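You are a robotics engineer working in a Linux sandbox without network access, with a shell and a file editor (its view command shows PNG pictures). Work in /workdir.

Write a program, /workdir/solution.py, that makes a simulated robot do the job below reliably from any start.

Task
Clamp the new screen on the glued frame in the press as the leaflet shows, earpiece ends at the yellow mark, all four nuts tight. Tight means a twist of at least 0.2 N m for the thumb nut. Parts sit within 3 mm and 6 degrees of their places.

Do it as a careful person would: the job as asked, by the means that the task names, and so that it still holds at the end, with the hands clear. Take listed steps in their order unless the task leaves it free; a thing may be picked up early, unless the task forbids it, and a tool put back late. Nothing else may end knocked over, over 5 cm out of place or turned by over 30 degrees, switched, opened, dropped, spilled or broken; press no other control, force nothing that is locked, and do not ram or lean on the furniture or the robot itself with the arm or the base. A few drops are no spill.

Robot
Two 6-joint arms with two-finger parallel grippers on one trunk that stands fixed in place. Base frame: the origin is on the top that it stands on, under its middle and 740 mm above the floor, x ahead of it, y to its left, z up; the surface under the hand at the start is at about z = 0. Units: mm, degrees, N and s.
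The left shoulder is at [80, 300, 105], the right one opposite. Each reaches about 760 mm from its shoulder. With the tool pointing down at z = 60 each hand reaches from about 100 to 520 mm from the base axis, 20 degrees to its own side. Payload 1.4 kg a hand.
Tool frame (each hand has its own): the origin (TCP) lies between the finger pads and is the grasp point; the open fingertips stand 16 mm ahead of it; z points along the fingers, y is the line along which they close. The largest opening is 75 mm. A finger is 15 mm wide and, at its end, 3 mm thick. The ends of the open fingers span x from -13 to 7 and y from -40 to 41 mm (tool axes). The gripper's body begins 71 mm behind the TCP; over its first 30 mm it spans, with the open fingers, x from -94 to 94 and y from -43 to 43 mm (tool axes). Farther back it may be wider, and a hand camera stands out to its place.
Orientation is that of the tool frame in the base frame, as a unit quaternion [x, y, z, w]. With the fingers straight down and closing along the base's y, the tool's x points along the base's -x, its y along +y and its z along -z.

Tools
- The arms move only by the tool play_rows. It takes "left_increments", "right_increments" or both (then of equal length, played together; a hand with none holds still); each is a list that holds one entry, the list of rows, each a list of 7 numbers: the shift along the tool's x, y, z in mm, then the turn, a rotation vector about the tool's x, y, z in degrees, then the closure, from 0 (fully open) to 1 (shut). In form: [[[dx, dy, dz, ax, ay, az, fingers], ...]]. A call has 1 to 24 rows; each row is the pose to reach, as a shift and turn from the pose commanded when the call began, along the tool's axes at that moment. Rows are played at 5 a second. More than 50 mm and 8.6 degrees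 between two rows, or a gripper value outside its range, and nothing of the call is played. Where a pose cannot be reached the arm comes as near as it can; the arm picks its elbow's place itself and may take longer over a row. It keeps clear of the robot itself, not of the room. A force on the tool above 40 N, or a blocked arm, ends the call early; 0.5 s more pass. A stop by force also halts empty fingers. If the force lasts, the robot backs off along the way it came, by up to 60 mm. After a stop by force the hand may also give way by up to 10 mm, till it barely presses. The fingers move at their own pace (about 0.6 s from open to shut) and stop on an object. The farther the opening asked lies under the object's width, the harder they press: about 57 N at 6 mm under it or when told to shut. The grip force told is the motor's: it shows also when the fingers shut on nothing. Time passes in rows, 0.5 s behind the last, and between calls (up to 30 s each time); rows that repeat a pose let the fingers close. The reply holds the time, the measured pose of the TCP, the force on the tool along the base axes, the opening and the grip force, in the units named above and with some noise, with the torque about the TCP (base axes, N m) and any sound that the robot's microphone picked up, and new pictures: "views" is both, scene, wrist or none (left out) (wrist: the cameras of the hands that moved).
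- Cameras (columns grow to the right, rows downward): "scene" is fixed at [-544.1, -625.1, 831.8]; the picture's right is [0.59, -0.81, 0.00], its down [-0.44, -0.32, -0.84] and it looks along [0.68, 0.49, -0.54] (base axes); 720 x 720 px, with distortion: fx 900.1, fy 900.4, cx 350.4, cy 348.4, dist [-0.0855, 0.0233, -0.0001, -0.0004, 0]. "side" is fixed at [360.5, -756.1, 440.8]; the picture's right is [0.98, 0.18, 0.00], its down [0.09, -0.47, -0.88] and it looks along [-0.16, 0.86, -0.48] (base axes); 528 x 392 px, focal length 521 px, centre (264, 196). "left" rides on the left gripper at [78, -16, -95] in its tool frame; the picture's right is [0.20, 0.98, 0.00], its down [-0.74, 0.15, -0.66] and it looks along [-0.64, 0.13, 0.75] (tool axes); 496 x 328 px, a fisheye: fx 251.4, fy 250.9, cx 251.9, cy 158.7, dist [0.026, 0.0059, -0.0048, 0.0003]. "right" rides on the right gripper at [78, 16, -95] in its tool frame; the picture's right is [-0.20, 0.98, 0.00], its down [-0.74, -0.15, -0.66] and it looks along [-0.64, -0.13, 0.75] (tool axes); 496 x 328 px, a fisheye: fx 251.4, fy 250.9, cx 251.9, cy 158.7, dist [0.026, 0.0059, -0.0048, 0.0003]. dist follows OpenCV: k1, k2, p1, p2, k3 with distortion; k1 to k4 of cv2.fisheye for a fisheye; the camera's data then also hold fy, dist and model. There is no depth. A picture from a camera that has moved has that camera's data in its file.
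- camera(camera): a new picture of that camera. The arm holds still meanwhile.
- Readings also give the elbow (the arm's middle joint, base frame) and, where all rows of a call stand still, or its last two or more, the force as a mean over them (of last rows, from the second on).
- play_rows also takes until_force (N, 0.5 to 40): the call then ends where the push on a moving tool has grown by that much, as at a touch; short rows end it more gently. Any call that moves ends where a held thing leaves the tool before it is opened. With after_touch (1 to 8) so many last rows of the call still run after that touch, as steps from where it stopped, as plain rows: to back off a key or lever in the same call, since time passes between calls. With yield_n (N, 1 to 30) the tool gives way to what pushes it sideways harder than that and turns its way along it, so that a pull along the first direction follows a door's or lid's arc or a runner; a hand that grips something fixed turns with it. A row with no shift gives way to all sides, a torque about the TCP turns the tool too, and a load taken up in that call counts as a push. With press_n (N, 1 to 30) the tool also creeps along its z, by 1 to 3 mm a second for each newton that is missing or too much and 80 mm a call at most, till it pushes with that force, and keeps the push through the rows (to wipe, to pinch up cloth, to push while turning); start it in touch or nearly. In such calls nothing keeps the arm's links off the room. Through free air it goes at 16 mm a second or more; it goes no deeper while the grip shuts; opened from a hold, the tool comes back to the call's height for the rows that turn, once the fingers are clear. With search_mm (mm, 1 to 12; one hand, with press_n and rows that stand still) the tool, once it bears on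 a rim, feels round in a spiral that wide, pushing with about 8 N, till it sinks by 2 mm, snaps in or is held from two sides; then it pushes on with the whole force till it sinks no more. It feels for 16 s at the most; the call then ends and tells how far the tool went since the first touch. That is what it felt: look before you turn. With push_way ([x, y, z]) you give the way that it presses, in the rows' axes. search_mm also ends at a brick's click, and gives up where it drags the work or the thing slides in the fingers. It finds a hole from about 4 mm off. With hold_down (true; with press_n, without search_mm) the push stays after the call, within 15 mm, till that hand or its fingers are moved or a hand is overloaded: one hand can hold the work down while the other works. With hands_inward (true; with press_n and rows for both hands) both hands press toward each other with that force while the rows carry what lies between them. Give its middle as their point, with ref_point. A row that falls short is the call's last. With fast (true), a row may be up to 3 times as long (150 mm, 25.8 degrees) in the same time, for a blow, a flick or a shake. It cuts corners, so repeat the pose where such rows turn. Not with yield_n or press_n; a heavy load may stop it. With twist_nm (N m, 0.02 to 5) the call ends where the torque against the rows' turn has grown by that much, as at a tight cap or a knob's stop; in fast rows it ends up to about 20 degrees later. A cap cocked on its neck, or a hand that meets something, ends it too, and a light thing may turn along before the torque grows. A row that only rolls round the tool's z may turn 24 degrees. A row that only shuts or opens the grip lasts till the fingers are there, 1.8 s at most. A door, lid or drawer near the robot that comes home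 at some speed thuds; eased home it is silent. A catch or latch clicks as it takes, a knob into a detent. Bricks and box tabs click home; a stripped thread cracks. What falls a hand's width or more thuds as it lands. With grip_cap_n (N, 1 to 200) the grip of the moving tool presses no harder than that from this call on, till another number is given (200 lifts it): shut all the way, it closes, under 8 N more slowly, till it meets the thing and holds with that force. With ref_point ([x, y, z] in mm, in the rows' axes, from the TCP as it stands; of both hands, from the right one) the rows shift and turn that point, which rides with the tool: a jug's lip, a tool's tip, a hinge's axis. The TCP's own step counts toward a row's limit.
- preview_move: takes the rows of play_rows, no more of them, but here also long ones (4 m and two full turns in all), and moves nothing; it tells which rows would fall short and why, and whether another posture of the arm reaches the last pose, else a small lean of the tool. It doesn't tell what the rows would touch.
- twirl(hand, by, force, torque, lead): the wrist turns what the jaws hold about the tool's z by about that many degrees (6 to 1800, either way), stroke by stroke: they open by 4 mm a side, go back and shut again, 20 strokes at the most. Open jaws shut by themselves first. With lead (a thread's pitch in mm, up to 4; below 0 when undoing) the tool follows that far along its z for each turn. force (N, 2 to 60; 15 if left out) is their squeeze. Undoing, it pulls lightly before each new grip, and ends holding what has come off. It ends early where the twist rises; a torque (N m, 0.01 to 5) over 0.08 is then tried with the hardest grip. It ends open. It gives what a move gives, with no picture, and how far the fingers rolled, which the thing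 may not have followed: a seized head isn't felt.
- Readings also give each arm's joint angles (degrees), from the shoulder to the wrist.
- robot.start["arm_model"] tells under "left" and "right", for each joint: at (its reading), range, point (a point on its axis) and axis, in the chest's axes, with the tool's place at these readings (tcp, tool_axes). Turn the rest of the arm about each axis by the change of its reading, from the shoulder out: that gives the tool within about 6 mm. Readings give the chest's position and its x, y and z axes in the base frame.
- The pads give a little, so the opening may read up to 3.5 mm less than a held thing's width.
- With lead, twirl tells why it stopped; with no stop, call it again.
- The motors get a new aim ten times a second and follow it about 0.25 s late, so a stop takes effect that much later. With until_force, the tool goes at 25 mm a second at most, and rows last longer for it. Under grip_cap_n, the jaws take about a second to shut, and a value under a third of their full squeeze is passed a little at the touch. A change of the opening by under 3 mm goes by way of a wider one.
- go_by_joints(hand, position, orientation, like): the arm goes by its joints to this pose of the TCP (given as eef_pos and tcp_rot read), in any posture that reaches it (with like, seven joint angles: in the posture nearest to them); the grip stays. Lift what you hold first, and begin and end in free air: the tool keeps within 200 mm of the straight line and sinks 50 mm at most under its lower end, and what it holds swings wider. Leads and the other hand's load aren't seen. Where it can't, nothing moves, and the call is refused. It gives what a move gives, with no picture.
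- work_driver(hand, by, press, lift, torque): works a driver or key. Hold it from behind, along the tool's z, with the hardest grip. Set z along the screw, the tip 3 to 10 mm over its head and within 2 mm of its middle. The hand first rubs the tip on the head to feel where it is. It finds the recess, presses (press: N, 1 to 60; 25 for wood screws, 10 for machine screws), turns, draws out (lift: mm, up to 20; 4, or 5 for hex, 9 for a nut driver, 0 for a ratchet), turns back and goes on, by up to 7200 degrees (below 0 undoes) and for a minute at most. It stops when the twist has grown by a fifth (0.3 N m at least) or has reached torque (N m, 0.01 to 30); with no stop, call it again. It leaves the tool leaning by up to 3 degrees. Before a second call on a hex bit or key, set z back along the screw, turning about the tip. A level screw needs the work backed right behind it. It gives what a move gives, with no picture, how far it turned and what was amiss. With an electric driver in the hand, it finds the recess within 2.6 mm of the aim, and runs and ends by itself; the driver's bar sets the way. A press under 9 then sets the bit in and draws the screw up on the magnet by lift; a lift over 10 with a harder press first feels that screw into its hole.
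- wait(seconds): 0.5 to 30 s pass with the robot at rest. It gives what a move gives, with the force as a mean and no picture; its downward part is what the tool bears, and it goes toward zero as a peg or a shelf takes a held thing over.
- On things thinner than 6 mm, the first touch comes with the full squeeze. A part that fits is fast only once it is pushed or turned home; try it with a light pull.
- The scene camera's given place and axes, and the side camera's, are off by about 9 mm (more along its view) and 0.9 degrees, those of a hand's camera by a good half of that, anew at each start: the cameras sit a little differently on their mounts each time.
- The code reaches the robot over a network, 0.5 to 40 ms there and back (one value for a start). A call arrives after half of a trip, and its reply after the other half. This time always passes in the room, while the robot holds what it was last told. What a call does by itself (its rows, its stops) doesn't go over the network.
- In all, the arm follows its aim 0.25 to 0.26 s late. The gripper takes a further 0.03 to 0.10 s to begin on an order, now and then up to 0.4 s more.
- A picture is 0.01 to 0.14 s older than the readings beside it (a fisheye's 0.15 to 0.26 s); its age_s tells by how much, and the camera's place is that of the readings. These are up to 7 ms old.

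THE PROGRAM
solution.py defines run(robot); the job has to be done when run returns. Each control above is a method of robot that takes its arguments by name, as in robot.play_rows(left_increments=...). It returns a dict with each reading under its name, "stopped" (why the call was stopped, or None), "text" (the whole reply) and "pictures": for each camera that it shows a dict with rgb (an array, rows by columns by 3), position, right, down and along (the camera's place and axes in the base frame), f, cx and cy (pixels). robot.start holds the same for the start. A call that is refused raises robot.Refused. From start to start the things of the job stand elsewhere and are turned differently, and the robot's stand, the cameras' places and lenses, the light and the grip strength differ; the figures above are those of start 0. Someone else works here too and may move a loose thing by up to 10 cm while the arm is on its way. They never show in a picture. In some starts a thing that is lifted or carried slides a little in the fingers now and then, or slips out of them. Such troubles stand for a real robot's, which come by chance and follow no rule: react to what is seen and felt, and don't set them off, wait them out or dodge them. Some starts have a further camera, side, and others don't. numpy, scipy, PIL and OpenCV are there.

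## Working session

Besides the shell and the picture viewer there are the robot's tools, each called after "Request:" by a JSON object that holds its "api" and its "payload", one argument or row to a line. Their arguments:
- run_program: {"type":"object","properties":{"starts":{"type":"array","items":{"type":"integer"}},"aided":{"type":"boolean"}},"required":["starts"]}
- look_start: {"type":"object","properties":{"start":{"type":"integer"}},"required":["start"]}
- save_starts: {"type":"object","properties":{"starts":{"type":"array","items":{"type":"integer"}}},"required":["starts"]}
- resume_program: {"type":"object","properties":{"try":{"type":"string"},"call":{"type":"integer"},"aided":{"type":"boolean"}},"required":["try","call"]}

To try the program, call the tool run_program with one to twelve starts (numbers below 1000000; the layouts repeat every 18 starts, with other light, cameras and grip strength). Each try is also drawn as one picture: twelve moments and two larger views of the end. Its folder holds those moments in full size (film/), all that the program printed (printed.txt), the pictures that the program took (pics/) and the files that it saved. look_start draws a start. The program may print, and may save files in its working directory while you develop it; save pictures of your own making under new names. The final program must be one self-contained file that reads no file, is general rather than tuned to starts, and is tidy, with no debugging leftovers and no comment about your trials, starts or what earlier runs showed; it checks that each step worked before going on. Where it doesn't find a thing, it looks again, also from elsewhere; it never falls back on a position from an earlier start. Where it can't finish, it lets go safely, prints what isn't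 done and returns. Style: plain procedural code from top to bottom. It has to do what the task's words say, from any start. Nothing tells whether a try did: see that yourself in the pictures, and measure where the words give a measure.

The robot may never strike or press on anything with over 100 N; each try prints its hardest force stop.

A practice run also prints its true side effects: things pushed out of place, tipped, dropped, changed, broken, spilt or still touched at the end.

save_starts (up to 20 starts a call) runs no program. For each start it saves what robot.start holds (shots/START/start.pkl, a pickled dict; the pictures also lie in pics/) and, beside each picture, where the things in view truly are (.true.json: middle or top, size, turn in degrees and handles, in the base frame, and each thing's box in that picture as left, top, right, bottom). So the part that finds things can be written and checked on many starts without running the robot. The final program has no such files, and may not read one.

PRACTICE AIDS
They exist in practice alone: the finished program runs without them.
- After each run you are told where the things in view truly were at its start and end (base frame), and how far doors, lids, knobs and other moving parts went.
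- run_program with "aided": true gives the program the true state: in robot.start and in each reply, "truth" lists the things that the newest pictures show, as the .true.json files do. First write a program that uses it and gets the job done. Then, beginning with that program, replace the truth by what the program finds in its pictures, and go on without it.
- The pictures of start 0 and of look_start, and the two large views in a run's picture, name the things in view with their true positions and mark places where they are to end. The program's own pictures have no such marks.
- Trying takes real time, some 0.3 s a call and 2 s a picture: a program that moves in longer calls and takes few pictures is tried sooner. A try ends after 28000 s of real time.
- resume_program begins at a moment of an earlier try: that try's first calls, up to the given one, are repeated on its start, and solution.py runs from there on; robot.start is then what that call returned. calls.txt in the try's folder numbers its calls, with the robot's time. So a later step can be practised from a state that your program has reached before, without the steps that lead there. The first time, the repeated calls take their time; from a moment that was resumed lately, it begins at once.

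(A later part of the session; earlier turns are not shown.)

```bash
cd /workdir && cat src/d_parts.py
```

```text
# ---------------------------------------------------------------- the parts
# A part's frame lies in the middle of its coloured body, z up, y along its length toward the earpiece end.
# body: its convex hull; solid: that with its stem; foot: the height of its frame over what it stands on; bores: its
# holes, as radius and centre; cue, edge: its colour and the cue for its outline; marks: what it looks like from
# above, as colour, points and weight.

def patch(half_x, half_y, height, centre=(0, 0)):
    grid = np.meshgrid(np.arange(-half_x, half_x + 0.1, 2), np.arange(-half_y, half_y + 0.1, 2), height)
    return np.stack(grid, -1).reshape(-1, 3) + [*centre, 0]


def round_kind(name, cue, body, bore, stem=(0, 0), edge=None):
    radius, _, half = body.max(0)
    marks = [(cue, np.vstack([ring(share * radius, half) for share in (0.6, 0.8)]), 1),
             (cue, np.vstack([ring(radius + gap, 0) for gap in (6, 9)]), -1)]
    return Record(name=name, cue=cue, edge=edge or cue, body=body, solid=np.vstack([body, ring(stem[0], -half - stem[1])]),
                  marks=marks, half=half, foot=half + stem[1], width=2 * radius, length=2 * radius, round=True,
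                  symmetric=True, bores=[(bore, (0, 0))] if bore else [])


def long_kind(name, cue, width, length, height, rounding, marks=(), bores=()):
    def rim(gap):
        return sample_line(oblong(width / 2 + gap, length / 2 + gap, height / 2, rounding=rounding), 2)[0]

    body = slab(width / 2, length / 2, -height / 2, height / 2, rounding=rounding)
    own = [(cue, rim(-1.2), 0.6), *marks] if marks else [(cue, patch(width / 2 - 2, length / 2 - 2, height / 2), 1)]
    return Record(name=name, cue=cue, edge=cue, body=body, solid=body, marks=own + [(cue, np.vstack([rim(8), rim(12)]), -1)],
                  half=height / 2, foot=height / 2, width=width, length=length, round=False, symmetric=not marks, bores=bores)


PEG = round_kind('stop peg', crimson, lathe((6, -12), (6, 5), (3, 12)), None, stem=(2.8, 10), edge=ruddy)
PAD = long_kind('bed pad', grassy, 58, 124, 6, 8)
FRAME = long_kind('glued frame', white, 58, 124, 7, 8, [(orange, patch(5, 5, 1, (0, -48)), 0.6)])
SCREEN = long_kind('new screen', white, 58, 124, 4, 8, [
    (white, np.vstack([patch(22, 0, 2, (0, y)) for y in (49.5, 59)]), 0.5), (white, patch(20, 0, 2, (0, -49.5)), -0.4),
    (orange, patch(4, 52, 2), -4)])
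PLATE = long_kind('pressure plate', orange, 58, 124, 12, 8)
BAR = long_kind('clamp bar', azure, 18, 128, 10, 1, bores=[(3.8, (0, 52)), (3.8, (0, -52))])
SPACER = round_kind('spacer', white, lathe((8, -4.5), (8, 4.5)), 3.4, edge=paler)
NUT = round_kind('thumb nut', brassy, lathe((13, -4), (13, 4)), 3.2, stem=(7, 6))
KINDS = [PEG, PAD, FRAME, SCREEN, PLATE, BAR, SPACER, NUT]   # in the order of the leaflet
LIGHT, FLAT = (PAD, FRAME, SCREEN), (PAD, FRAME, SCREEN, PLATE)

PEG.goals = [shift(x, y, PRESS_TOP + PEG.half) for x, y in HOLES]
PAD.goals, FRAME.goals, SCREEN.goals, PLATE.goals = ([shift(0, 0, height)] for height in (27, 33.5, 37, 45))
BAR.goals = [shift(0, y, 56) @ turn('z', np.pi / 2) for y in (38, -38)]
SPACER.goals = [shift(x, y, 65.5) for x, y in STUDS]
NUT.goals = [shift(x, y, 80) for x, y in STUDS]

# What is known of the table: the leaflet's pose, and as records of kind and pose the loose parts, those in the press
# and those that a closer look did not bear out.
TABLE = Record(leaflet=shift(152, 0, 0) @ turn('y', np.radians(30)), loose=[], placed=[], mistaken=[])
LEAFLET = np.array([[0, 210, 320], [0, 210, 0], [0, -210, 0], [0, -210, 320.0]])


def solid(part):
    return apply(part.pose, part.kind.solid)


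def enter_part(heights, part):
    """Enter a part in a map; a long one in slices, since it may lean."""
    kind = part.kind
    if kind.round or part.pose[2, 2] > 0.999:
        raise_map(heights, solid(part))
    else:
        for x in np.linspace(-1, 1, 4) * kind.width * 3 / 8:
            for y in np.linspace(-1, 1, 8) * kind.length * 7 / 16:
                raise_map(heights, apply(part.pose, slab(kind.width / 8, kind.length / 16, -kind.half, kind.half, (x, y))))


def floor_map(without=None):
    """Heights of all that a part can lie on."""
    heights = np.zeros(MAP_SIZE, np.float32)
    for body in [MAT, PRESS, RACK, oblong(125, 4, RAIL_TOP, (0, 170)), oblong(125, 4, RAIL_TOP, (0, 240))]:
        raise_map(heights, body)
    for part in TABLE.placed:
        if part is not without:
            enter_part(heights, part)
    return heights


def table_map(without=None):
    """Heights of the station and of all parts but one."""
    heights = floor_map(without)
    for stud in STUDS:
        raise_map(heights, ring(3, STUD_TOP, stud))
    for part in TABLE.loose:
        if part is not without:
            enter_part(heights, part)
    return heights


def part_edges(kind, view, transform):
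    """The outline and the bores of a part, for fit_pose."""
    eye = inverse(transform)[:3, 3]
    step = np.linalg.norm(eye) / view.focal[0]
    edges = [(*sample_line(outline(kind.body, eye), step * (1.5 if kind.round else 3)), kind.edge)]
    face = np.sign(eye[2])
    if abs(eye[2]) > 0.3 * np.linalg.norm(eye) and step < 0.87:
        edges += [(*sample_line(ring(radius, face * kind.half, centre)[::int(face)], 1.0), dark) for radius, centre in kind.bores]
    return [(points, directions, cue, ~hidden(view, apply(view.camera @ transform, points))) for points, directions, cue in edges]


def mean_colour(cue, points, view):
    """How strongly the points that a view shows have a colour: the sum and their number."""
    spots = pixels(view, apply(inverse(view.camera), points))
    column, row = np.round(spots[in_mask(view.free, spots) & ~hidden(view, points)]).astype(int).T
    return cue(view.rgb[row, column]).sum(), len(row)


def colour_match(kind, pose, views):
    """How well the colours in the views fit a part at this pose, from about 0 to 1."""
    def mean(cue, points_for):
        total, count = np.sum([mean_colour(cue, apply(pose, points_for(view)), view) for view in views], 0)
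        return total / max(count, 6)

    def drawn_in(view):
        points, _ = sample_line(outline(kind.body, (inverse(pose) @ view.camera)[:3, 3]), 2)
        return points * (1 - 2.5 / np.abs(kind.body).max(0))

    def stem(view):
        return ring(0.7, -16, count=6 * int((inverse(pose) @ view.camera)[2, 3] < -16))

    if kind is PEG:   # its stem is not red, which tells the way it points when it lies
        return mean(crimson, drawn_in) - mean(crimson, stem)
    if kind is SPACER:
        return max((mean(white, drawn_in) + mean(pale, drawn_in)) / 2, 0.6 * mean(white, lambda view: kind.marks[0][1]))
    if kind.symmetric:
        return mean(kind.cue, drawn_in)
    return sum(weight * mean(cue, lambda view: points) for cue, points, weight in kind.marks)


def views_of(point, views, most):
    """The nearest views that show this point."""
    seen = []
    for view in views:
        local = apply(inverse(view.camera), point + np.vstack([np.eye(3), -np.eye(3)]) * 6)
        seen.append((np.linalg.norm(local[0]) / (in_mask(view.free, pixels(view, local)).mean() + 1e-6), len(seen)))
    return [views[k] for distance, k in sorted(seen)[:most] if distance < min(600, 1.7 * min(seen)[0])]


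def resting_poses(kind, place, heading, floor):
    """Ways in which a part may lie at a place, as (pose, spread for the fit, head start in the score)."""
    under = patch(kind.width / 2, kind.length / 2, 0)
    under = apply(turn('z', heading), under[np.linalg.norm(under, axis=1) < (kind.width / 2 + 4 if kind.round else 999)])
    heights = height_at(floor, under[:, :2] + place)
    levels = set(heights[np.linalg.norm(under, axis=1) < 7].tolist()) if kind.round else {heights.max()}
    ways = [(shift(*place, level + kind.foot) @ turn('z', heading), [8, 8, 1.2, 0.01, 0.01, 0.15], 0.08) for level in levels]
    for level in levels if kind.round else []:
        for angle in np.arange(4 if kind is SPACER else 8) * np.pi / 4:
            lean = turn('z', angle) @ turn('y', np.radians(45 if kind is NUT else 90))
            pose = shift(*place, level - apply(lean, kind.solid)[:, 2].min()) @ lean
            ways.append((pose, [8, 8, 1.2, 0.01, 0.03 if kind is PEG else 0.015, 0.5], 0))
    if kind not in (PEG, NUT) and np.ptp(heights) > 3:
        # Over a step it may lean: the lowest plane that clears the floor under it, for a few middles of weight.
        angle, rise = (a.ravel() for a in np.meshgrid(np.arange(48) * np.pi / 24, np.tan(np.radians(np.arange(2, 46, 2)))))
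        slopes = np.stack([np.cos(angle), np.sin(angle)], 1) * rise[:, None]
        lifts = (heights - slopes @ under[:, :2].T).max(1)
        for k in {np.argmin(lifts + slopes @ middle[:2]) for middle in ring(4, 0, count=4)}:
            lean = turn('z', angle[k]) @ turn('y', -np.arctan(rise[k])) @ turn('z', heading - angle[k])
            if rise[k] > 0.05:
                ways.append((shift(*place, lifts[k] + kind.foot) @ lean,
                             [5, 5, 2, 0.2, 0.2, 0.1] if kind.round else [8, 8, 2, 0.03, 0.08, 0.15], 0.02))
    if not kind.symmetric:
        ways += [(pose @ turn('z', np.pi), spread, bonus) for pose, spread, bonus in ways]
    return ways


def fit_part(kind, pose, spread, views, reaches):
    """Fit a part to views; spread is along and about level axes that have the part's heading."""
    frame = shift(pose[:3, 3]) @ turn('z', heading_of(pose))
    lean = inverse(frame) @ pose

    def edges(view, transform):
        return [(apply(lean, points), directions @ lean[:3, :3].T, cue, clear)
                for points, directions, cue, clear in part_edges(kind, view, transform @ lean)]

    fit = fit_pose(frame, spread, views, lambda view, poses: inverse(view.camera) @ poses, edges, reaches,
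                   0.8 if len(views) > 1 else 0.05)
    fit.kind, fit.pose = kind, fit.pose @ lean
    fit.colour = colour_match(kind, fit.pose, views)
    return fit


def along_sight(point, height, view):
    """A point moved to another height along the line on which a view sees it."""
    sight = point - view.camera[:3, 3]
    return np.append((point + sight * (height - point[2]) / min(sight[2], -0.6 * np.linalg.norm(sight)))[:2], height)


def best_fit(kind, point, heading, views, floor, reaches=(7, 5, 3, 2)):
    """The part as it lies where its middle seems to be at this point, or None."""
    def attempt(pose, spread, bonus):
        fit = fit_part(kind, pose, spread, views, reaches)
        fit.merit, fit.spread = fit.score + 0.3 * fit.colour + bonus, spread
        if abs(fit.pose[2, 2]) > 0.997 and abs(fit.pose[2, 3] - pose[2, 3]) < 3:
            fit.pose = shift(along_sight(fit.pose[:3, 3], pose[2, 3], views[0])) @ turn('z', heading_of(fit.pose))
        return fit

    views = views_of(point, views, 3)
    if not views:
        return None
    ways = resting_poses(kind, point[:2], heading, floor)
    for pose, _, _ in ways if kind.round else []:
        pose[:3, 3] = along_sight(point, pose[2, 3], views[0])
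    fit = max((attempt(*way) for way in ways), key=lambda fit: fit.merit)
    if kind is PEG and abs(fit.pose[2, 2]) < 0.5:   # it may lie the other way round
        ends = [attempt(fit.pose @ shift(0, 0, slip) @ turn('y', np.pi), fit.spread, 0) for slip in (-6, 0, 6)]
        fit = max([fit] + ends, key=lambda fit: fit.merit)
    return fit


def top_view(views, cues, lift, floor, grid):
    """How strongly each colour shows, over all views, at a given height above each cell of a grid."""
    points = np.dstack([grid, height_at(floor, grid) + lift]).astype(np.float32)
    totals, weights = {cue: np.zeros(grid.shape[:2], np.float32) for cue in cues}, 1e-3
    for view in views:
        local = points @ view.camera[:3, :3] - view.camera[:3, 3] @ view.camera[:3, :3]
        spots = pixels(view, local).astype(np.float32)
        mask = view.free.copy()
        blank_out(view, mask, apply(inverse(view.camera) @ TABLE.leaflet, LEAFLET), 2)
        weight = cv2.remap(mask.astype(np.float32), spots, None, cv2.INTER_NEAREST) * ramp(-np.linalg.norm(local, axis=2), -600, -200) ** 2
        for cue in cues:
            totals[cue] += weight * cv2.remap(cue(view.rgb).astype(np.float32), spots, None, cv2.INTER_LINEAR)
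        weights = weights + weight
    return {cue: (total / weights).astype(np.float32) for cue, total in totals.items()}


def likely_places(kind, colours, grid, cell):
    """Places and headings where the top view looks like this kind of part, the best first."""
    headings = np.radians(np.arange(0, 1 if kind.round else 180 if kind.symmetric else 360, 6))
    half = int((kind.length / 2 + 24) / cell)
    scores = []
    for heading in headings:
        stencils = {cue: np.zeros((2 * half + 1, 2 * half + 1), np.float32) for cue, _, _ in kind.marks}
        for cue, points, weight in kind.marks:
            cells = np.round(apply(turn('z', heading), points)[:, :2] / cell).astype(int) + half
            np.add.at(stencils[cue], tuple(cells.T), weight / len(points))
        scores.append(sum(cv2.filter2D(colours[cue], -1, stencil, borderType=cv2.BORDER_CONSTANT)
                          for cue, stencil in stencils.items()))
    best, chosen, places = np.max(scores, 0), np.argmax(scores, 0), []
    while best.max() > 0.25 and len(places) < (12 if kind.round else 4 if kind.symmetric else 8):
        spot = np.unravel_index(np.argmax(best), best.shape)
        places.append((grid[spot], headings[chosen[spot]], float(best[spot])))
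        across = apply(turn('z', -places[-1][1]), np.dstack([grid - grid[spot], 0 * best]))
        best[(np.abs(across[..., 0]) < 0.8 * kind.width + 8) & (np.abs(across[..., 1]) < 0.8 * kind.length + 8)] = 0
    return places


def overlaps(part, other):
    """Whether the middle of a part lies in another, seen from above."""
    hull = cv2.convexHull(solid(other)[:, :2].astype(np.float32))
    return cv2.pointPolygonTest(hull, part.pose[:2, 3].tolist(), True) > -4


def free_goals(kind):
    """The places in the press that still lack a part of this kind."""
    return [goal for goal in kind.goals if not any(part.pose is goal for part in TABLE.placed)]


def find_parts(views):
    """List anew the loose parts that the views show."""
    cell, floor, found, kinds, TABLE.loose = 3.0, floor_map(), [], [kind for kind in KINDS if free_goals(kind)], []
    grid = np.stack(np.meshgrid(np.arange(-430, 330, cell), np.arange(-650, 590, cell), indexing='ij'), -1)
    colours = top_view(views, {mark[0] for kind in kinds if kind is not PEG for mark in kind.marks}, 10, floor, grid)
    if PEG in kinds:
        colours.update(top_view(views, [crimson], 17, floor, grid))
    for kind in kinds:
        for place, heading, likeness in likely_places(kind, colours, grid, cell):
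            fit = best_fit(kind, np.append(place, height_at(floor, place) + (17 if kind is PEG else 10)), heading, views, floor)
            if fit and fit.score > 0.45 and fit.colour > 0.45:
                fit.merit += 0.5 * min(likeness, 0.9) + (0 if kind.round else 0.3)
                fit.merit -= 0.3 * sum(other.kind is kind and overlaps(fit, other) for other in TABLE.mistaken)
                found.append(fit)
    for part in sorted(found, key=lambda fit: -fit.merit):
        known = sum(other.kind is part.kind for other in TABLE.loose)
        rivals = TABLE.loose + [other for other in TABLE.placed if other.kind is part.kind]
        if known < len(free_goals(part.kind)) and not any(overlaps(part, other) for other in rivals):
            TABLE.loose.append(part)


def find_leaflet(views):
    def edges(view, transform):
        return [(*sample_line(LEAFLET, 12, closed=False), white, True)]

    fit = fit_pose(TABLE.leaflet, [10, 15, 3, 0.02, 0.05, 0.05], views, lambda view, poses: inverse(view.camera) @ poses,
                   edges, (14, 10, 6, 4, 3), 1.0)
    TABLE.leaflet = fit.pose
    return fit
```

```bash
cd /workdir && cat src/e_planning.py; cat dv.py src/y_debug.py build.py
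```

```text
# ---------------------------------------------------------------- room for the gripper

# A finger at depths along the tool's z: its back edge (x) and its thickness. Its front face is at x = 5.5.
FINGER_DEPTH = np.array([-62, -51, -47, -38, -21, -12, 0, 16.0])
FINGER_BACK = np.array([-98, -98, -80, -60, -40, -31, -20, -6.0])
FINGER_THICKNESS = np.array([26, 24.5, 22, 18, 11, 7.7, 5.7, 3.0])
MARGINS = (1.5, 4, 8)
HOVER = 45.0


def gripper_points(opening, arm):
    """Points on the gripper, its camera and its wrist, in tool axes."""
    points = []
    for depth in (16, 12, 7, 1, -5, -12, -19, -26, -33, -40, -46, -51, -62):
        back, thick = np.interp(depth, FINGER_DEPTH, FINGER_BACK), np.interp(depth, FINGER_DEPTH, FINGER_THICKNESS)
        for x in np.linspace(back, 5.5, int((5.5 - back) / 7) + 2):
            across = np.linspace(0, thick, int(thick / 7) + 2) if x in (back, 5.5) else (0, thick)
            points += [(x, side * (opening / 2 + y), depth) for y in across for side in (-1, 1)]
    points += [(x, y, z) for x in np.linspace(-98, 5, 9) for y in np.linspace(-56, 56, 9) for z in (-64, -100)]
    camera = apply(arm.mount, np.stack(np.meshgrid(*[[-13, 0, 13]] * 3), -1).reshape(-1, 3))
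    stalk = np.linspace(arm.mount[:3, 3] + [0, 0, 2], [-15, 0, -108], 12)
    wrist = np.vstack([ring(radius, depth, (-44, 0), 12) for radius, depth in ((35, -125), (60, -150), (70, -200))])
    return np.vstack([points, camera, stalk, wrist])


def foot_of(arm):
    return twist(arm.error[10:16]) @ arm.base @ shift(60, 300 * arm.side, 0)


def obstacle_maps(without=None):
    """Heights of all that stands in the way but one part, widened by each of the margins."""
    heights = table_map(without)
    for rise in range(0, 320, 8):
        edge = apply(TABLE.leaflet, [[-4, -212, rise], [-4, 212, rise]])
        raise_map(heights, np.vstack([edge, edge + [150, 0, 0]]), edge[0, 2] + 7)
    for arm in ARMS:
        raise_map(heights, apply(foot_of(arm), ring(32, 140)))
        raise_map(heights, apply(foot_of(arm), ring(62, 400, (-105, -300 * arm.side))))
    return [widened(heights, margin) for margin in MARGINS]


def crowding(poses, points, maps):
    """0 where the points have room all round, more where they have less, infinite where they would touch."""
    placed = apply(poses, points)
    remoteness = ramp(np.linalg.norm(points - [0, 0, 10], axis=1), 15, 90)
    cost = np.zeros(len(poses))
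    for heights, margin, price in zip(maps, MARGINS, (np.inf, 2.0, 0.7)):
        cost[np.any(placed[..., 2] < height_at(heights, placed) + 2 * margin * remoteness, axis=1)] += price
    return cost


def elbow_room(arm, joints, opening):
    """How much nearer the robot would let a gripper come to the arms' feet, the upper arms and the camera pole."""
    balls = np.array([[x, side * (opening / 2 + y), z, radius] for x, y, z, radius in ((-6, -3, -9, 46), (-12, 1, -62, 58)) for side in (-1, 1)]
                     + [[81, -19 * arm.side, -117, 44], [-59, 0, -74, 76], [-44, 0, -225, 60]])
    placed = apply(forward(arm, joints), balls[:, :3])
    gaps = [np.linalg.norm(np.maximum(np.abs(placed - [60, y, 0]) - [13, 84, 46], 0), axis=2) for y in (-300, 300)]
    shoulder = shift(60, 300 * arm.side, 0) @ turn('z', joints[:, 0]) @ shift(20, 0, 105) @ turn('y', joints[:, 1])
    for rod, length, radius in ((shoulder, UPPER_ARM, 20), (shift(74, -314 * arm.side, 105), UPPER_ARM, 20),
                                (shift(31, 0, 0) @ turn('y', -0.46), 450, 12)):
        local = apply(inverse(rod), placed)
        gaps.append(np.linalg.norm(local - np.clip(local[..., 2:], 0, length) * UP, axis=2) - radius)
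    return (np.min(gaps, 0) - balls[:, 3]).min(1)


def pose_costs(arm, poses, opening, maps, rise):
    """How awkward it is for an arm to come straight down by rise to each of these poses; infinite where it cannot."""
    joints, above, points = joints_for(arm, poses), joints_for(arm, shift(rise * UP) @ poses), gripper_points(opening, arm)
    room = np.minimum(joint_room(joints), joint_room(above) + 1)
    elbow = np.minimum(elbow_room(arm, joints, opening), elbow_room(arm, above, opening))
    cost = np.where((room > 1.5) & (elbow > -8), 4 * ramp(-room, -10, -1) ** 2, np.inf)
    cost += np.interp(elbow, (-8, 0, 6, 16), (20, 8, 2.5, 0))
    cost += ramp(np.linalg.norm(poses[:, :2, 3] - foot_of(arm)[:2, 3], axis=1), 350, 650) * 1.5
    for pose, price in arm.shunned:
        cost += price * np.exp(-(((poses - pose) / [0.3, 0.3, 0.3, 30]) ** 2).sum((1, 2)))
    usable = np.isfinite(cost)
    cost[usable] += crowding(poses[usable], points, maps)
    usable = np.isfinite(cost)
    sight = apply(poses[usable], np.linspace([[8, y, 8] for y in (-6, 0, 6)], [arm.mount[:3, 3]] * 3, 35).reshape(-1, 3))
    cost[usable] += 1.5 * np.any(sight[..., 2] < height_at(maps[0], sight), 1)
    return cost


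# ---------------------------------------------------------------- choosing a grasp

FINGER_FACE = np.array([(x, 0, z) for z in np.arange(16, -12, -1.0)
                        for x in np.arange(5.5, np.interp(z, FINGER_DEPTH, FINGER_BACK), -1.0)])
TILTS = (-34, -27, -20, -10, 0, 7, 14, 21, 28, 35, 40, 44, 48, 51)
TIP_HEIGHT = {PEG: 4.0, PAD: 1.0, FRAME: 0.5, SCREEN: -1.0, NUT: -1.0}   # of the fingertips over a part's underside, if not 2 mm
ENTRY = {PEG: 10, PAD: 24, FRAME: 18, SCREEN: 13, PLATE: 9, BAR: 26, SPACER: 16, NUT: 7}   # way from first touch to seat
HELD_BIAS = {PEG: 0.8, FRAME: -0.35, SCREEN: 0.3, PLATE: 1.2, SPACER: 0.5, NUT: 0.8}   # nearer to the camera than it looks


def pinch(yaw, tilt, half, tip):
    """Tool pose, from a body's middle, with the fingertips at a height over its underside and the pads centred on it."""
    face = apply(pointing(yaw, tilt), FINGER_FACE)
    lowest = face[:, 2].min()
    middle = face[face[:, 2] < lowest + min(2 * half - tip, 12)].mean(0)
    return shift(-middle[0], -middle[1], tip - half - lowest) @ pointing(yaw, tilt)


def turns_of(kind):
    """The turns about its z that leave a part looking the same."""
    return turn('z', np.radians(np.arange(0, 360, 10 if kind.round else 180 if kind.symmetric else 360)))


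def upright(kind, pose):
    """The same pose, described with the part's z up where its two faces are alike."""
    return pose @ turn('y', np.pi) if pose[2, 2] < 0 and kind in (SPACER, BAR) else pose


def top_grasps(kind, pose):
    """Grasps on a part that stands on its foot or leans."""
    poses, ways = pose @ turns_of(kind), []
    offsets = (0, -4.5, 4.5) if kind is PEG else (0,) if kind.round else (0, -8, 8, -16, 16, -24, 24) if kind is BAR else (0, -7, 7, -14, 14)
    rolls = (0,) if kind.round or pose[2, 2] > 0.998 else (0, -5, 5, -10, 10)
    for yaw, tilt, lift in product((90,) if kind.symmetric else (90, -90), TILTS, (0, 1.5, 3.5)):
        tip = TIP_HEIGHT.get(kind, 2.0) + lift
        grasp = pinch(yaw, tilt, kind.half, tip)
        ways += [(poses, turn('y', np.radians(roll)) @ shift(0, offset, 0) @ grasp,
                  ((tilt - 8) / 25) ** 2 + (offset / (2 if kind is PEG else 18)) ** 2 + 0.7 * lift + abs(roll) / 5, roll == 0)
                 for offset, roll in product(offsets, rolls)
                 if tip + kind.width / 2 * np.radians(abs(roll)) < 2 * kind.half - 2.5]
    return ways


def side_grasps(kind, pose):
    """Grasps on a round part that leans or lies on its side: the fingers close across it and lean along its axis."""
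    heading, lean, ways = np.degrees(np.arctan2(pose[1, 2], pose[0, 2])), np.arccos(pose[2, 2]), []
    level = shift(pose[:3, 3]) @ turn('z', np.radians(heading)) @ turn('y', lean)
    height = pose[2, 3] - apply(pose, kind.solid)[:, 2].min()
    # Which face is to be its top, and how near to that it is held; askew only so far that the jaws turn it back.
    holds = [(0, 0)] + [(0, 4.5)] * (kind is PEG) + [(np.pi, 0)] * (kind is SPACER)
    skews = [skew for skew in (0, -18, 18, -36, 36)
             if abs(np.sin(np.radians(skew))) * np.sin(lean) < 0.8 * kind.half / np.hypot(kind.half, kind.width / 2)]
    for (face, up), yaw, tilt, skew in product(holds, (0, 180), TILTS, skews):
        lying = level @ turn('y', face) @ turn('z', np.radians(yaw))
        tool = shift(pose[:3, 3] + up * pose[:3, 2]) @ pinch(heading + yaw + skew, tilt, height, max(1.5, height - 8))
        ways.append((lying[None], inverse(lying) @ tool, 1 + abs(skew) / 9 + up / 10 + 2 * (lean < 1), skew == 0))
    return ways


def grasps(part):
    """Ways to take a part, as (its possible poses, the tool's pose in the part's frame, a price, whether it is square).

    A grasp that is not square to the part is only good for bringing it to a spare place.
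    """
    kind, pose = part.kind, upright(part.kind, part.pose)
    ways = top_grasps(kind, pose) if pose[2, 2] > 0.5 or not kind.round else []
    return ways + side_grasps(kind, pose) if kind.round and pose[2, 2] < 0.9 else ways


def squared(kind, pose):
    """How a part that lay at this pose in the tool's frame lies once the jaws have lined it up."""
    across = pose[:3, :3].T @ [0, 1, 0]
    aim = unit(across * ([1, 1, 0] if kind.round else [1, 0, 0]))
    lined_up = pose @ twist([0, 0, 0, *np.cross(aim, across)])
    return shift(0, -lined_up[1, 3], 0) @ lined_up


def seat_costs(arm, kind, seats, grasp, maps):
    return pose_costs(arm, shift(1.5 * UP) @ seats @ grasp, kind.width + 7, maps, ENTRY[kind] + 16)


def best_seat(arm, kind, grasp, maps):
    """The cheapest place in the press for a part in this grasp, as (cost, goal, the part's pose there)."""
    goals = free_goals(kind)
    seats = np.array(goals)[:, None] @ turns_of(kind)
    costs = seat_costs(arm, kind, seats.reshape(-1, 4, 4), grasp, maps).reshape(len(goals), -1)
    if kind is NUT:   # it has to be turned clockwise from there
        costs = costs + sum((1 if steps < 6 else 0.2) * np.isinf(np.roll(costs, steps, 1)) for steps in range(1, 16))
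    best = np.unravel_index(np.argmin(costs), costs.shape)
    return costs[best], goals[best[0]], seats[best]


def cheapest(plans):
    return min((plan for plan in plans if plan and np.isfinite(plan.cost)), key=lambda plan: plan.cost, default=None)


def plan_pick(part, arms, maps, onward, direct):
    """The cheapest way to take a part, or None; onward(arm, grasp) is the cost of bringing it where it is to go."""
    ways, plans, best = [way for way in grasps(part) if way[3] or not direct], [], None
    tools, ends = np.vstack([way[0] @ way[1] for way in ways]), np.cumsum([len(way[0]) for way in ways])
    for arm in arms:
        detours = np.minimum(np.abs(joints_for(arm, shift(HOVER * UP) @ tools) - arm.joints).max(1), 0.4)
        for gap, narrow in ((20, 0), (10, 3), (5, 7)):
            opening = min(75, part.kind.width + gap)
            costs = np.split(pose_costs(arm, tools, opening, maps, 20) + 2 * detours + narrow, ends[:-1])
            plans += [Record(arm=arm, part=part, pose=poses[np.argmin(cost)], grasp=grasp, opening=opening,
                             direct=direct, cost=price + 0.7 * cost.min())
                      for (poses, grasp, price, square), cost in zip(ways, costs)
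                      if np.isfinite(cost.min()) and (square or not narrow)]
    for plan in sorted(plans, key=lambda plan: plan.cost):
        if best and plan.cost >= best.cost:
            break
        plan.cost += onward(plan.arm, inverse(squared(part.kind, inverse(plan.grasp))))
        best = cheapest([best, plan])
    return best


def plan_direct(part, arms, maps):
    return plan_pick(part, arms, maps, lambda arm, grasp: best_seat(arm, part.kind, grasp, maps)[0], True)


def spare_places(kind, maps):
    """Poses in which a part would lie with room around it, each with the cost of taking it on to the press."""
    grid = np.stack(np.meshgrid(np.arange(-240, 121, 10), np.arange(-330, 331, 10)), -1).reshape(-1, 2)
    clearance = sum(cv2.distanceTransform((maps[0] == level).astype(np.uint8), cv2.DIST_L2, 5) for level in (0, MAT_TOP))
    attitudes = [turn('z', heading) for heading in np.radians([0] if kind.round else [0, 45, 90, 135])]
    if kind is PEG:
        attitudes += [turn('z', heading) @ turn('y', np.pi / 2) for heading in np.radians([135, 180, 225])]
    places = []
    for attitude in attitudes:
        spine = apply(attitude, np.outer(np.linspace(-0.5, 0.5, 12), [0, kind.length - kind.width, 0]))[:, :2]
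        room = height_at(clearance, grid[:, None] + spine).min(1) - kind.width / 2
        merit = np.where(room > 16, np.minimum(room, 45) - 0.1 * np.linalg.norm(grid - [-120, 0], axis=1), -np.inf)
        for _ in range(8 if len(attitudes) == 1 else 4):
            if np.isfinite(merit.max()):
                spot = grid[np.argmax(merit)]
                merit[np.linalg.norm(grid - spot, axis=1) < 80] = -np.inf
                pose = shift(*spot, height_at(maps[0], spot) - apply(attitude, kind.solid)[:, 2].min()) @ attitude
                onward = plan_direct(Record(kind=kind, pose=pose), ARMS, maps)
                places += [(pose, onward.cost)] if onward else []
    return places


def best_rest(arm, kind, grasp, maps, places):
    """The cheapest spare place for a part in this grasp, as (cost, the part's pose there).

    A spacer or nut may be let go leaning, since it then drops onto its foot.
    """
    poses, prices = [], []
    for lean in (0, -15, 15, -30, 30, -42, 42) if kind is SPACER else (0, -10, 10) if kind is NUT else (0,):
        leaning = twist([0, 0, 0, *np.radians(lean) * grasp[:3, 1]])
        leaning = shift(0, 0, -apply(leaning, kind.solid)[:, 2].min() - kind.foot) @ leaning
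        for pose, onward in places:
            poses += list(pose @ (turns_of(kind) if kind.round else turn('z', np.array([0, np.pi]))) @ leaning)
            prices += [onward + abs(lean) / 15] * (len(poses) - len(prices))
    if not poses:
        return np.inf, None
    cost = prices + 0.7 * pose_costs(arm, np.array(poses) @ grasp, kind.width + 12, maps, 20)
    return cost.min(), poses[np.argmin(cost)]


def plan_move(part, arms):
    """Take a part straight to the press or, where that is awkward, first to a spare place. None if neither can be done."""
    maps = obstacle_maps(part)
    direct = plan_direct(part, arms, maps)
    worth = 10 if part.kind is PEG else 4   # a peg that is set down may topple or roll
    if direct and direct.cost < worth + 3.5:
        return direct
    places = spare_places(part.kind, maps)
    relay = plan_pick(part, arms, maps, lambda arm, grasp: worth + best_rest(arm, part.kind, grasp, maps, places)[0], False)
    return cheapest([direct, relay])


def plan_shove(part):
    """The cheapest way to push a part, with the side of the shut fingers, to where it can be taken; or None.

    A peg that stands is tipped over instead.
    """
    kind, maps, floor, middle, plans = part.kind, obstacle_maps(part), floor_map(), part.pose[:3, 3], []
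    rim, tipped = sample_line(outline(solid(part), middle + 1e4 * UP), 3)[0], kind is PEG and part.pose[2, 2] > 0.9
    attitudes = np.array([turn('y', np.radians(lean)) @ pointing(yaw, tilt)
                          for lean, yaw, tilt in product((-10, 0, 10, 20), (90, -90), (-30, -15, 0, 20, 40))])
    tips = apply(attitudes, gripper_points(0, ARMS[0])[:60])
    lowest = tips[..., 2].min(1)
    pushing = np.where(tips[..., 2:] < lowest[:, None, None] + 10, tips, np.nan)
    attitudes = shift(-np.column_stack([np.nanmax(pushing[..., 0], 1), np.nanmean(pushing[..., 1], 1), lowest])) @ attitudes
    attitudes = np.vstack([shift(0, aside, 0) @ attitudes for aside in ((0, -5, 5) if tipped else (0,))])
    angles = np.radians(np.arange(0, 360, 20 if tipped else 45 if kind.round else 90))
    for angle, length in product(angles, (9,) if tipped else (25, 50, 75, 100)):
        course = turn('z', heading_of(part.pose) + angle)
        way = course[:3, 0]
        under = height_at(maps[0], rim + np.outer(np.arange(0, 40 if tipped else length + 15, 3), way)[:, None])
        behind = middle + (((rim - middle) @ way).min() - 8) * way
        height = middle[2] - 2 if tipped else height_at(maps[2], behind) + 2
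        if under.max() > under[0].max() or height > solid(part)[:, 2].max() - 3.5:
            continue
        starts = shift(*behind[:2], height) @ course @ attitudes
        ends = shift((8 + length) * way) @ starts
        costs = np.array([pose_costs(arm, starts, 0, maps, 20) + pose_costs(arm, ends, 0, maps, 20) for arm in ARMS])
        side, best = np.unravel_index(np.argmin(costs), costs.shape)
        if tipped:
            pose = shift(middle + PEG.foot * way - (PEG.foot - PEG.width / 2) * UP) @ course @ turn('y', np.pi / 2)
        else:
            pose = resting_poses(kind, (middle + length * way)[:2], heading_of(part.pose), floor)[0][0]
        onward = np.isfinite(costs.min()) and plan_direct(Record(kind=kind, pose=pose), ARMS, maps)
        if 'TRACE' in globals(): print(way, length, costs.min(1), onward and (onward.arm.name, onward.cost))  #D
        if onward:
            plans.append(Record(arm=ARMS[side], part=part, start=starts[best], way=way, length=length, pose=pose,
                                cost=12 + length / 50 + costs.min() / 2 + onward.cost))
    return cheapest(plans)
from lib import *
import lib,glob,re,os
from mont import mont
from PIL import Image
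KN={k.name:k for k in KINDS}
def readlog(d):
    L=[]
    with open(f'runs/{d}/log.pkl','rb') as f:
        while True:
            try: L.append(pickle.load(f))
            except Exception: break
    files=[f for f in sorted(glob.glob(f'runs/{d}/pics/*.png'),key=lambda f:int(os.path.basename(f).split('_')[0])) if re.search('_(left|right).png',f) and not os.path.basename(f).startswith('000_')]
    P=[]
    for i,e in enumerate(L):
        if e['tag']=='pic': e['truth']=L[i-1].get('truth'); e['t']=L[i-1].get('t'); e['i']=i; P.append(e)
    if len(files)>len(P): files=files[-len(P):] if P and not np.array_equal(np.array(Image.open(files[0]))[100,100:140,:3],P[0]['sig']) else files
    for e,f in zip(P,files): e['file']=f; e['call']=int(os.path.basename(f).split('_')[0])
    return L,P
def view_of(e,state=None):
    restore(state or e['state']); arm=[a for a in ARMS if a.name==e['h']][0]; arm.joints=e['q']; arm.opening=e['w']
    return arm,make_view(arm,dict(e['pic'],rgb=np.array(Image.open(e['file']))[...,:3]))
def crop(v,c,half=(60,60),sc=4,draw=(),gain=1.0):
    M=np.array([[sc,0,-sc*(c[0]-half[0])],[0,sc,-sc*(c[1]-half[1])]],float)
    im=cv2.warpAffine(np.clip(255*(np.clip(v.rgb*gain,0,255)/255)**0.8,0,255).astype(np.uint8)[...,::-1].copy(),M,(2*half[0]*sc,2*half[1]*sc),flags=cv2.INTER_CUBIC)
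    for pts,col in draw:
        for p in pixels(v,apply(inverse(v.camera),pts)):
            q=M@[*p,1]
            if np.abs(q).max()<5000: cv2.circle(im,(int(round(q[0])),int(round(q[1]))),1,col,-1)
    return im
def tcp_px(v,p=(0,0,16)): return pixels(v,apply(inverse(v.arm.mount),[p]))[0]
def overlay(arm,v):
    d=[(np.vstack([ring(3,24,h,12) for h in HOLES]+[ring(3,STUD_TOP,s,12) for s in STUDS]),(0,255,0))]
    if arm.held:
        T=tool_pose(arm)@arm.held.pose; k=arm.held.kind
        d.append((sample_line(outline(apply(T,k.body),v.camera[:3,3]),2)[0],(255,255,0)))
        if k is PEG: d.append((apply(T,ring(2.5,-22,count=12)),(0,255,255)))
        for r,c in k.bores: d.append((apply(T,ring(r,k.half,c,12)),(0,255,255)))
    return d
def sheet(P,idx,half=(55,55),sc=3,cols=4,out='v/a.png',over=True,at=(0,0,16)):
    ims=[]
    for i in idx:
        arm,v=view_of(P[i]); ims.append(crop(v,tcp_px(v,at),half,sc,overlay(arm,v) if over else ()))
    mont(ims,out,cols,1,[f"{i} t{P[i]['t']:.0f}" for i in idx])
_c={}
def getlog(d):
    if d not in _c: _c[d]=readlog(d)
    return _c[d]
def pic_after(d,t,n=0):
    return [e for e in getlog(d)[1] if e['t']>t][n]
def origin(d):
    tr=getlog(d)[0][0]['truth']; pad=[t for t in tr if t['name']=='bed pad'][0]['centre']; return np.array([pad[0]-90,pad[1]-205,0])
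def truth(d,e,name):
    return [((np.array(t['centre'])-origin(d)).round().astype(int).tolist(),t['tilt'],int(t['yaw'])) for t in e['truth'] or [] if name in t['name']]
class Sheet:
    def __init__(s): s.ims=[]; s.lab=[]
    def add(s,d,t,p=None,n=0,half=(40,40),sc=4,name=None,over=False):
        e=pic_after(d,t,n); arm,v=view_of(e)
        c=tcp_px(v) if p is None else pixels(v,apply(inverse(v.camera),[p]))[0]
        s.ims.append(crop(v,c,half,sc,overlay(arm,v) if over else [(np.array([p],float),(0,255,0))] if p is not None else [])); s.lab.append(f"{d} t{e['t']:.0f}")
        if name: print(d,e['t'],truth(d,e,name))
        return arm,v
    def save(s,cols=3,out='v/a.png'): mont(s.ims,out,cols,1,s.lab)
def snapshot():  #D
    part = lambda p: p and (KINDS.index(p.kind), p.pose, {k: v for k, v in p.__dict__.items() if k in ('turns', 'origin')})  #D
    return dict(arms=[dict(a.__dict__, held=part(a.held), sights=list(a.sights), shunned=list(a.shunned)) for a in ARMS], leaflet=TABLE.leaflet, loose=[part(p) for p in TABLE.loose], placed=[part(p) for p in TABLE.placed])  #D
def restore(s):  #D
    part = lambda p: p and Record(kind=KINDS[p[0]], pose=next((g for g in KINDS[p[0]].goals if np.allclose(g, p[1], atol=2.1) and np.allclose(g[:3, :3], p[1][:3, :3])), p[1]), **(p[2] if len(p) > 2 else {}))  #D
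    for a, d in zip(ARMS, s['arms']): a.__dict__.update(d); a.held = part(a.held); a.sights = list(a.sights); a.shunned = [s for s in a.shunned if s[0].ndim == 2]  #D
    TABLE.leaflet, TABLE.loose, TABLE.placed = s['leaflet'], [part(p) for p in s['loose']], [part(p) for p in s['placed']]  #D
class Counted:  #D
    def __init__(self, robot): self.robot, self.start, self.Refused, self.calls, self.t = robot, robot.start, robot.Refused, 0, 0  #D
    def __getattr__(self, name):  #D
        def call(**k):  #D
            r = getattr(self.robot, name)(**k); self.calls += 1; self.t = r.get('t', self.t); return r  #D
        return call  #D
def checkpoint(robot):  #D
    pickle.dump(snapshot(), open(f'state_{robot.calls}.pkl', 'wb')); note('== call', robot.calls, 't', robot.t, time.strftime('%T'), 'cpu', round(time.process_time()))  #D
    if robot.t > globals().get('LIMIT', 1e9) or len(TABLE.placed) >= globals().get('MOST', 99): raise SystemExit  #D
import sys,glob,re,base64
# build.py                      -> lib.py
# build.py final                -> solution.py without #D lines
# build.py dev|m_x.py [state.pkl] [NAME=value ...] -> solution.py with debug lines
args=sys.argv[1:]; main=args[0] if args else None
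lib=''.join(open(f).read() for f in sorted(glob.glob('src/[a-y]_*.py')))
open('lib.py','w').write(lib)
if main=='final':
    s=lib+open('src/z_main.py').read()
    open('solution.py','w').write(''.join(l for l in s.splitlines(True) if not l.rstrip().endswith('#D')))
elif main:
    st=''.join(f"\nSTATE=pickle.loads(__import__('base64').b64decode({base64.b64encode(open(f,'rb').read())!r}))\n" if f.endswith('.pkl') else f'\n{f}\n' for f in args[1:])
    body=open('src/z_main.py' if main=='dev' else main).read()
    if main=='dev': body+='''
_run = run
def run(robot):
    import traceback
    try: _run(robot)
    except SystemExit: note('limit')
    except Exception: note(traceback.format_exc()); print(traceback.format_exc()[-300:])
'''
    open('solution.py','w').write(lib+st+body)
```

```bash
cd /workdir && sed -n 545,640p runs/023_start28/notes.txt | cut -c1-200
```

```text
  bearings 91 94 [-0.31 -1.78 -0.17] [0.37 0.04 0.2 ]
  settle [ 2.47 -1.    4.29] [ 0.01 -0.23 -0.42 -0.13 -0.08 -0.08]
  settle [ 0.29  0.53 -0.01] [ 0.03 -0.29 -0.24 -0.45 -0.1  -0.08]
  held 56 88 0.45 [ 0.01  0.23  0.09  0.03  1.3  -0.02] slid 0.51 [-1.77  0.05  3.03  0.1   2.82 -0.11] 
  bearings 75 92 [-0.45 -1.71  0.51] [ 0.19 -0.04  0.15]
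  rehearsed [-1.    0.36 -0.54]
  poke [0. 0. 0.] [-0.88 -1.45 -4.97] [ 0.8  -0.28 -0.  ] [-2.4  2.2  5.6]
  threaded 84.0 82.31 0.31 [-2.5  1.6 -3.3] 24.2
  bearings 116 127 [ 0.04 -1.04 -0.26] [ 0.02 -0.07  0.17]
  sits [0.14 1.66 4.5 ] [-0.69 -0.18 -0.  ] 0.72 138 0.98
== call 681 t 1251.1 04:59:47 cpu 108
thumb nut right [-151.21 -199.94   11.87] 0.72 False 10.0
  travel left 0.0 1
  travel right 0.0 1
  bearings 112 127 [ 1.46 -1.27 -0.24] [-0.22 -0.27  0.09]
  close fit [ 3.24 -1.32 -1.87] ((0.67), (0.66), (1.0))
  settle [ 0.94  0.47 -0.72] [ 0.07  0.14 -0.03 -0.11  0.07  0.1 ]
  grip 24.8 [ 0.1 -0.2 -0.2] 46.0 tilt 14.0 True 1.82
  held 49 97 0.41 [-0.47 -0.11 -0.67  0.01 -0.4  -0.  ] slid 0.52 [ 0.52 -0.29 -2.63  0.13 -9.41 -0.03] 
  bearings 126 135 [ 1.4  -0.67 -0.44] [-0.13 -0.08 -0.06]
  goal [ 52. -38.  80.] 1.14
  travel right 0.0 1
  held 39 98 0.34 [ 0.17 -0.06 -0.46  0.06 -0.42 -0.01] slid 0.45 [ 2.24  0.04 -4.33  0.12 -5.7  -0.06] 
  bearings 105 117 [ 0.54 -0.66 -0.5 ] [0.01 0.08 0.14]
  settle [1.92 1.41 0.65] [ 0.09  0.46 -0.82  0.04  0.07  0.06]
  settle [-0.58  0.44  0.44] [ 0.11  0.44 -0.83  0.09  0.03  0.02]
  held 47 108 0.33 [ 0.17 -0.03 -0.74  0.02 -0.58 -0.01] slid 0.46 [ 1.97 -0.04 -3.74  0.11 -6.74 -0.05] 
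  bearings 87 94 [ 0.54 -0.54 -0.28] [-0.03 -0.05 -0.02]
  rehearsed [ 0.88  1.   -2.45]
  poke [0. 0. 0.] [-0.81  1.22 -0.47] [-0.71 -0.8  -0.  ] [1.5 0.9 4.4]
  poke [ 0.2 -0.2  0. ] [ 0.1   1.58 -0.49] [-0.22 -1.53 -0.  ] [1.7 0.2 4.1]
  poke [ 0.  -0.4  0. ] [-1.   -1.31 -0.36] [-0.16 -2.6  -0.  ] [2.3 0.8 4.5]
  poke [ 0.4 -0.2  0. ] [ 1.13  0.07 -0.36] [ 0.44 -2.06 -0.  ] [1.3 0.  3.7]
  poke [ 0.  -0.4  0. ] [ 0.1  -0.45 -0.49] [-0.   -2.22 -0.  ] [ 0.9 -0.2  3.6]
  held 49 109 0.34 [ 0.11  0.07 -1.05 -0.   -0.9  -0.  ] slid 0.5 [ 1.14 -0.06 -2.49  0.08 -8.33 -0.02] 
  bearings 87 94 [ 0.47 -0.42 -0.12] [-0.05 -0.03  0.03]
  rehearsed [-0.33  0.25 -2.66]
  poke [-1.  0.  0.] [-0.94  0.36 -0.34] [-0.6  -2.39 -1.25] [2.4 0.4 3.8]
  poke [ 0.8 -1.4  0. ] [-0.28 -0.8  -0.49] [-0.64 -2.61 -1.25] [2.5 0.1 2.3]
  poke [ 1.2 -1.6  0. ] [ 0.32 -2.43 -0.59] [ 0.01 -2.97 -1.25] [0.9 1.2 4.3]
  poke [1.4 1.  0. ] [ 2.92 -0.29 -0.72] [ 0.54 -2.48 -1.25] [ 2.2 -0.5  2.5]
  poke [1.4 1.2 0. ] [ 2.9   0.71 -0.95] [-0.37 -1.7  -1.25] [ 1.8 -0.2  3.2]
  held 41 97 0.35 [ 0.11 -0.01 -0.33  0.03 -0.41 -0.01] slid 0.49 [ 0.75 -0.2  -1.68  0.11 -9.86 -0.03] 
  bearings 86 92 [ 0.37 -0.64 -0.  ] [-0.07 -0.01  0.12]
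  rehearsed [ 1.03  0.99 -2.07]
  poke [1.2 1.2 0. ] [ 0.65  1.88 -0.58] [-1.14 -1.24 -2.5 ] [1.4 0.7 3.9]
  poke [ 1.4 -1.2  0. ] [ 0.6   0.63 -0.68] [-0.81 -1.65 -2.5 ] [2.  0.8 5.5]
  poke [ 1.4 -1.4  0. ] [ 1.31 -1.19 -0.77] [-0.33 -2.75 -2.5 ] [1.1 0.8 4.8]
  poke [-2.2 -0.2  0. ] [-1.96 -1.83 -0.74] [-0.28 -2.88 -2.5 ] [ 1.3 -0.5  4. ]
  poke [-2.2  0.2  0. ] [-1.46 -0.49 -0.63] [-0.42 -1.9  -2.5 ] [1.7 1.  3.8]
  held 47 97 0.4 [ 0.07  0.04 -0.37  0.03 -0.4  -0.01] slid 0.48 [  0.7   -0.23  -1.45   0.12 -11.2   -0.02] 
  bearings 90 95 [ 0.62 -0.55 -0.44] [-0.02 -0.03 -0.01]
  rehearsed [-3.61  0.36 -2.81]
  poke [-2.4  1.   0. ] [-0.6  -0.15 -0.09] [ 0.11 -0.97 -3.75] [0.7 0.7 4.5]
  poke [-2.4  1.   0. ] [-0.87  0.82 -0.15] [-0.98 -0.28 -3.75] [0.9 0.5 4.9]
  poke [-2.6  0.8  0. ] [-2.61  0.8  -0.6 ] [-1.89 -0.17 -3.75] [0.9 0.2 5.7]
  poke [-1.2  2.8  0. ] [-1.83  3.96  0.06] [-1.89 -0.17 -3.75] [1.2 0.6 4. ]
  poke [2. 2. 0.] [ 0.41  3.99 -0.19] [-1.51 -0.87 -3.75] [1.4 0.2 4.5]
  goal [ 52. -38.  80.] 1.67
  travel right 0.0 1
  held 51 107 0.37 [ 0.31 -0.13 -0.59  0.09 -0.44 -0.03] slid 0.48 [ 0.5  -0.19 -1.12  0.11 -9.29 -0.03] 
  bearings 128 139 [-0.32  0.96 -0.2 ] [-0.11 -0.12 -0.2 ]
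  settle [-1.06 -2.12  3.59] [ 0.03 -0.2  -0.45  0.09  0.06 -0.01]
  settle [-0.2  -0.45 -1.65] [-0.02 -0.2  -0.24 -0.01 -0.01  0.01]
  held 56 108 0.37 [ 0.24 -0.09 -0.47  0.08 -0.47 -0.02] slid 0.5 [ -0.19  -0.18  -0.13   0.09 -10.87  -0.02] 
  bearings 103 112 [-0.13  0.38  0.58] [-0.11 -0.15 -0.19]
  rehearsed [-1.    0.72  0.16]
  poke [0. 0. 0.] [0.2  0.6  0.38] [ 0.8  -0.57 -0.13] [1.9 1.3 3.5]
  poke [-0.2 -0.6  0. ] [-1.01 -0.21  0.3 ] [ 0.68 -0.93 -0.13] [1.2 0.8 3.3]
  poke [ 0.6 -0.6  0. ] [ 0.9  -0.2   0.49] [ 1.17 -1.17 -0.13] [1.  0.9 1.9]
  poke [ 0.  -1.2  0. ] [-0.4  -1.81  0.23] [ 0.98 -1.41 -0.13] [2.5 0.6 2.4]
  poke [-0.6  1.2  0. ] [ 0.6  -1.02  0.18] [ 1.22 -1.04 -0.13] [1.4 0.  2.1]
  held 60 108 0.36 [ 0.22 -0.14 -0.89  0.13 -0.78 -0.03] slid 0.49 [-0.38 -0.19  0.1   0.1  -9.73 -0.03] 
  bearings 102 111 [ 0.25 -0.73  0.61] [-0.04 -0.17  0.01]
  rehearsed [-0.06  0.5   0.51]
  poke [-0.6  1.2  0. ] [-1.92  1.58  1.02] [ 0.08  0.72 -1.25] [1.7 0.9 3.2]
  poke [0.4 1.6 0. ] [0.61 3.46 1.09] [ 0.87  0.49 -1.25] [2.7 0.4 3.5]
  poke [0.2 1.4 0. ] [-0.91  1.58  0.63] [ 0.74 -0.63 -1.25] [2.  2.3 3.8]
  poke [1.2 1.2 0. ] [0.3  0.85 1.01] [ 1.4  -0.74 -1.25] [1.1 2.2 3.5]
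  poke [2.  0.8 0. ] [2.03 1.46 1.03] [ 1.94 -0.53 -1.25] [2.1 0.2 2.9]
  held 62 108 0.37 [ 0.38 -0.06 -0.7   0.14 -0.69 -0.03] slid 0.4 [ 0.71 -0.11 -1.18  0.13 -5.1  -0.04] 
  bearings 103 112 [ 0.11 -0.43  0.57] [-0.02 -0.12  0.01]
  rehearsed [-0.63 -1.12 -0.78]
  poke [-1.6 -0.8  0. ] [-1.36 -1.15  1.77] [ 1.15 -0.67 -2.5 ] [1.8 1.1 4.6]
  poke [ 2.2 -0.6  0. ] [2.57 0.12 1.52] [ 1.   -0.46 -2.5 ] [1.5 1.5 4.5]
  poke [ 1.6 -1.8  0. ] [ 1.58 -1.06  1.49] [ 0.78 -0.89 -2.5 ] [2.3 0.5 3.4]
  poke [-2.2  0.   0. ] [-1.46 -1.95  1.69] [ 0.79 -1.33 -2.5 ] [2.1 1.  3.2]
  poke [-2.2  0.   0. ] [-2.35 -0.54  1.7 ] [ 0.35 -0.16 -2.5 ] [1.8 1.1 4.2]
  held 63 109 0.38 [ 0.33 -0.04 -0.48  0.14 -0.51 -0.04] slid 0.44 [-0.6  -0.16  0.73  0.11 -6.97 -0.03] 
  bearings 104 111 [ 0.11 -0.18  0.51] [-0.03 -0.19 -0.01]
  rehearsed [-0.02  1.7  -0.71]
  poke [0.6 2.  0. ] [1.09 2.77 1.76] [ 0.94  0.4  -3.75] [1.6 0.3 5. ]
  poke [ 0.8 -2.6  0. ] [ 1.18 -2.48  1.68] [ 0.64 -0.06 -3.75] [2.4 0.  3.9]
  poke [-0.8  0.2  0. ] [-0.83  0.06  1.99] [ 0.41 -0.13 -3.75] [1.6 1.  5. ]
  poke [0.2 1.8 0. ] [0.4  1.38 1.92] [ 0.43 -0.05 -3.75] [1.7 0.6 4.9]
  poke [-3.   0.6  0. ] [-1.64  0.77  1.99] [ 0.31  0.2  -3.75] [1.  0.2 6.2]
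```

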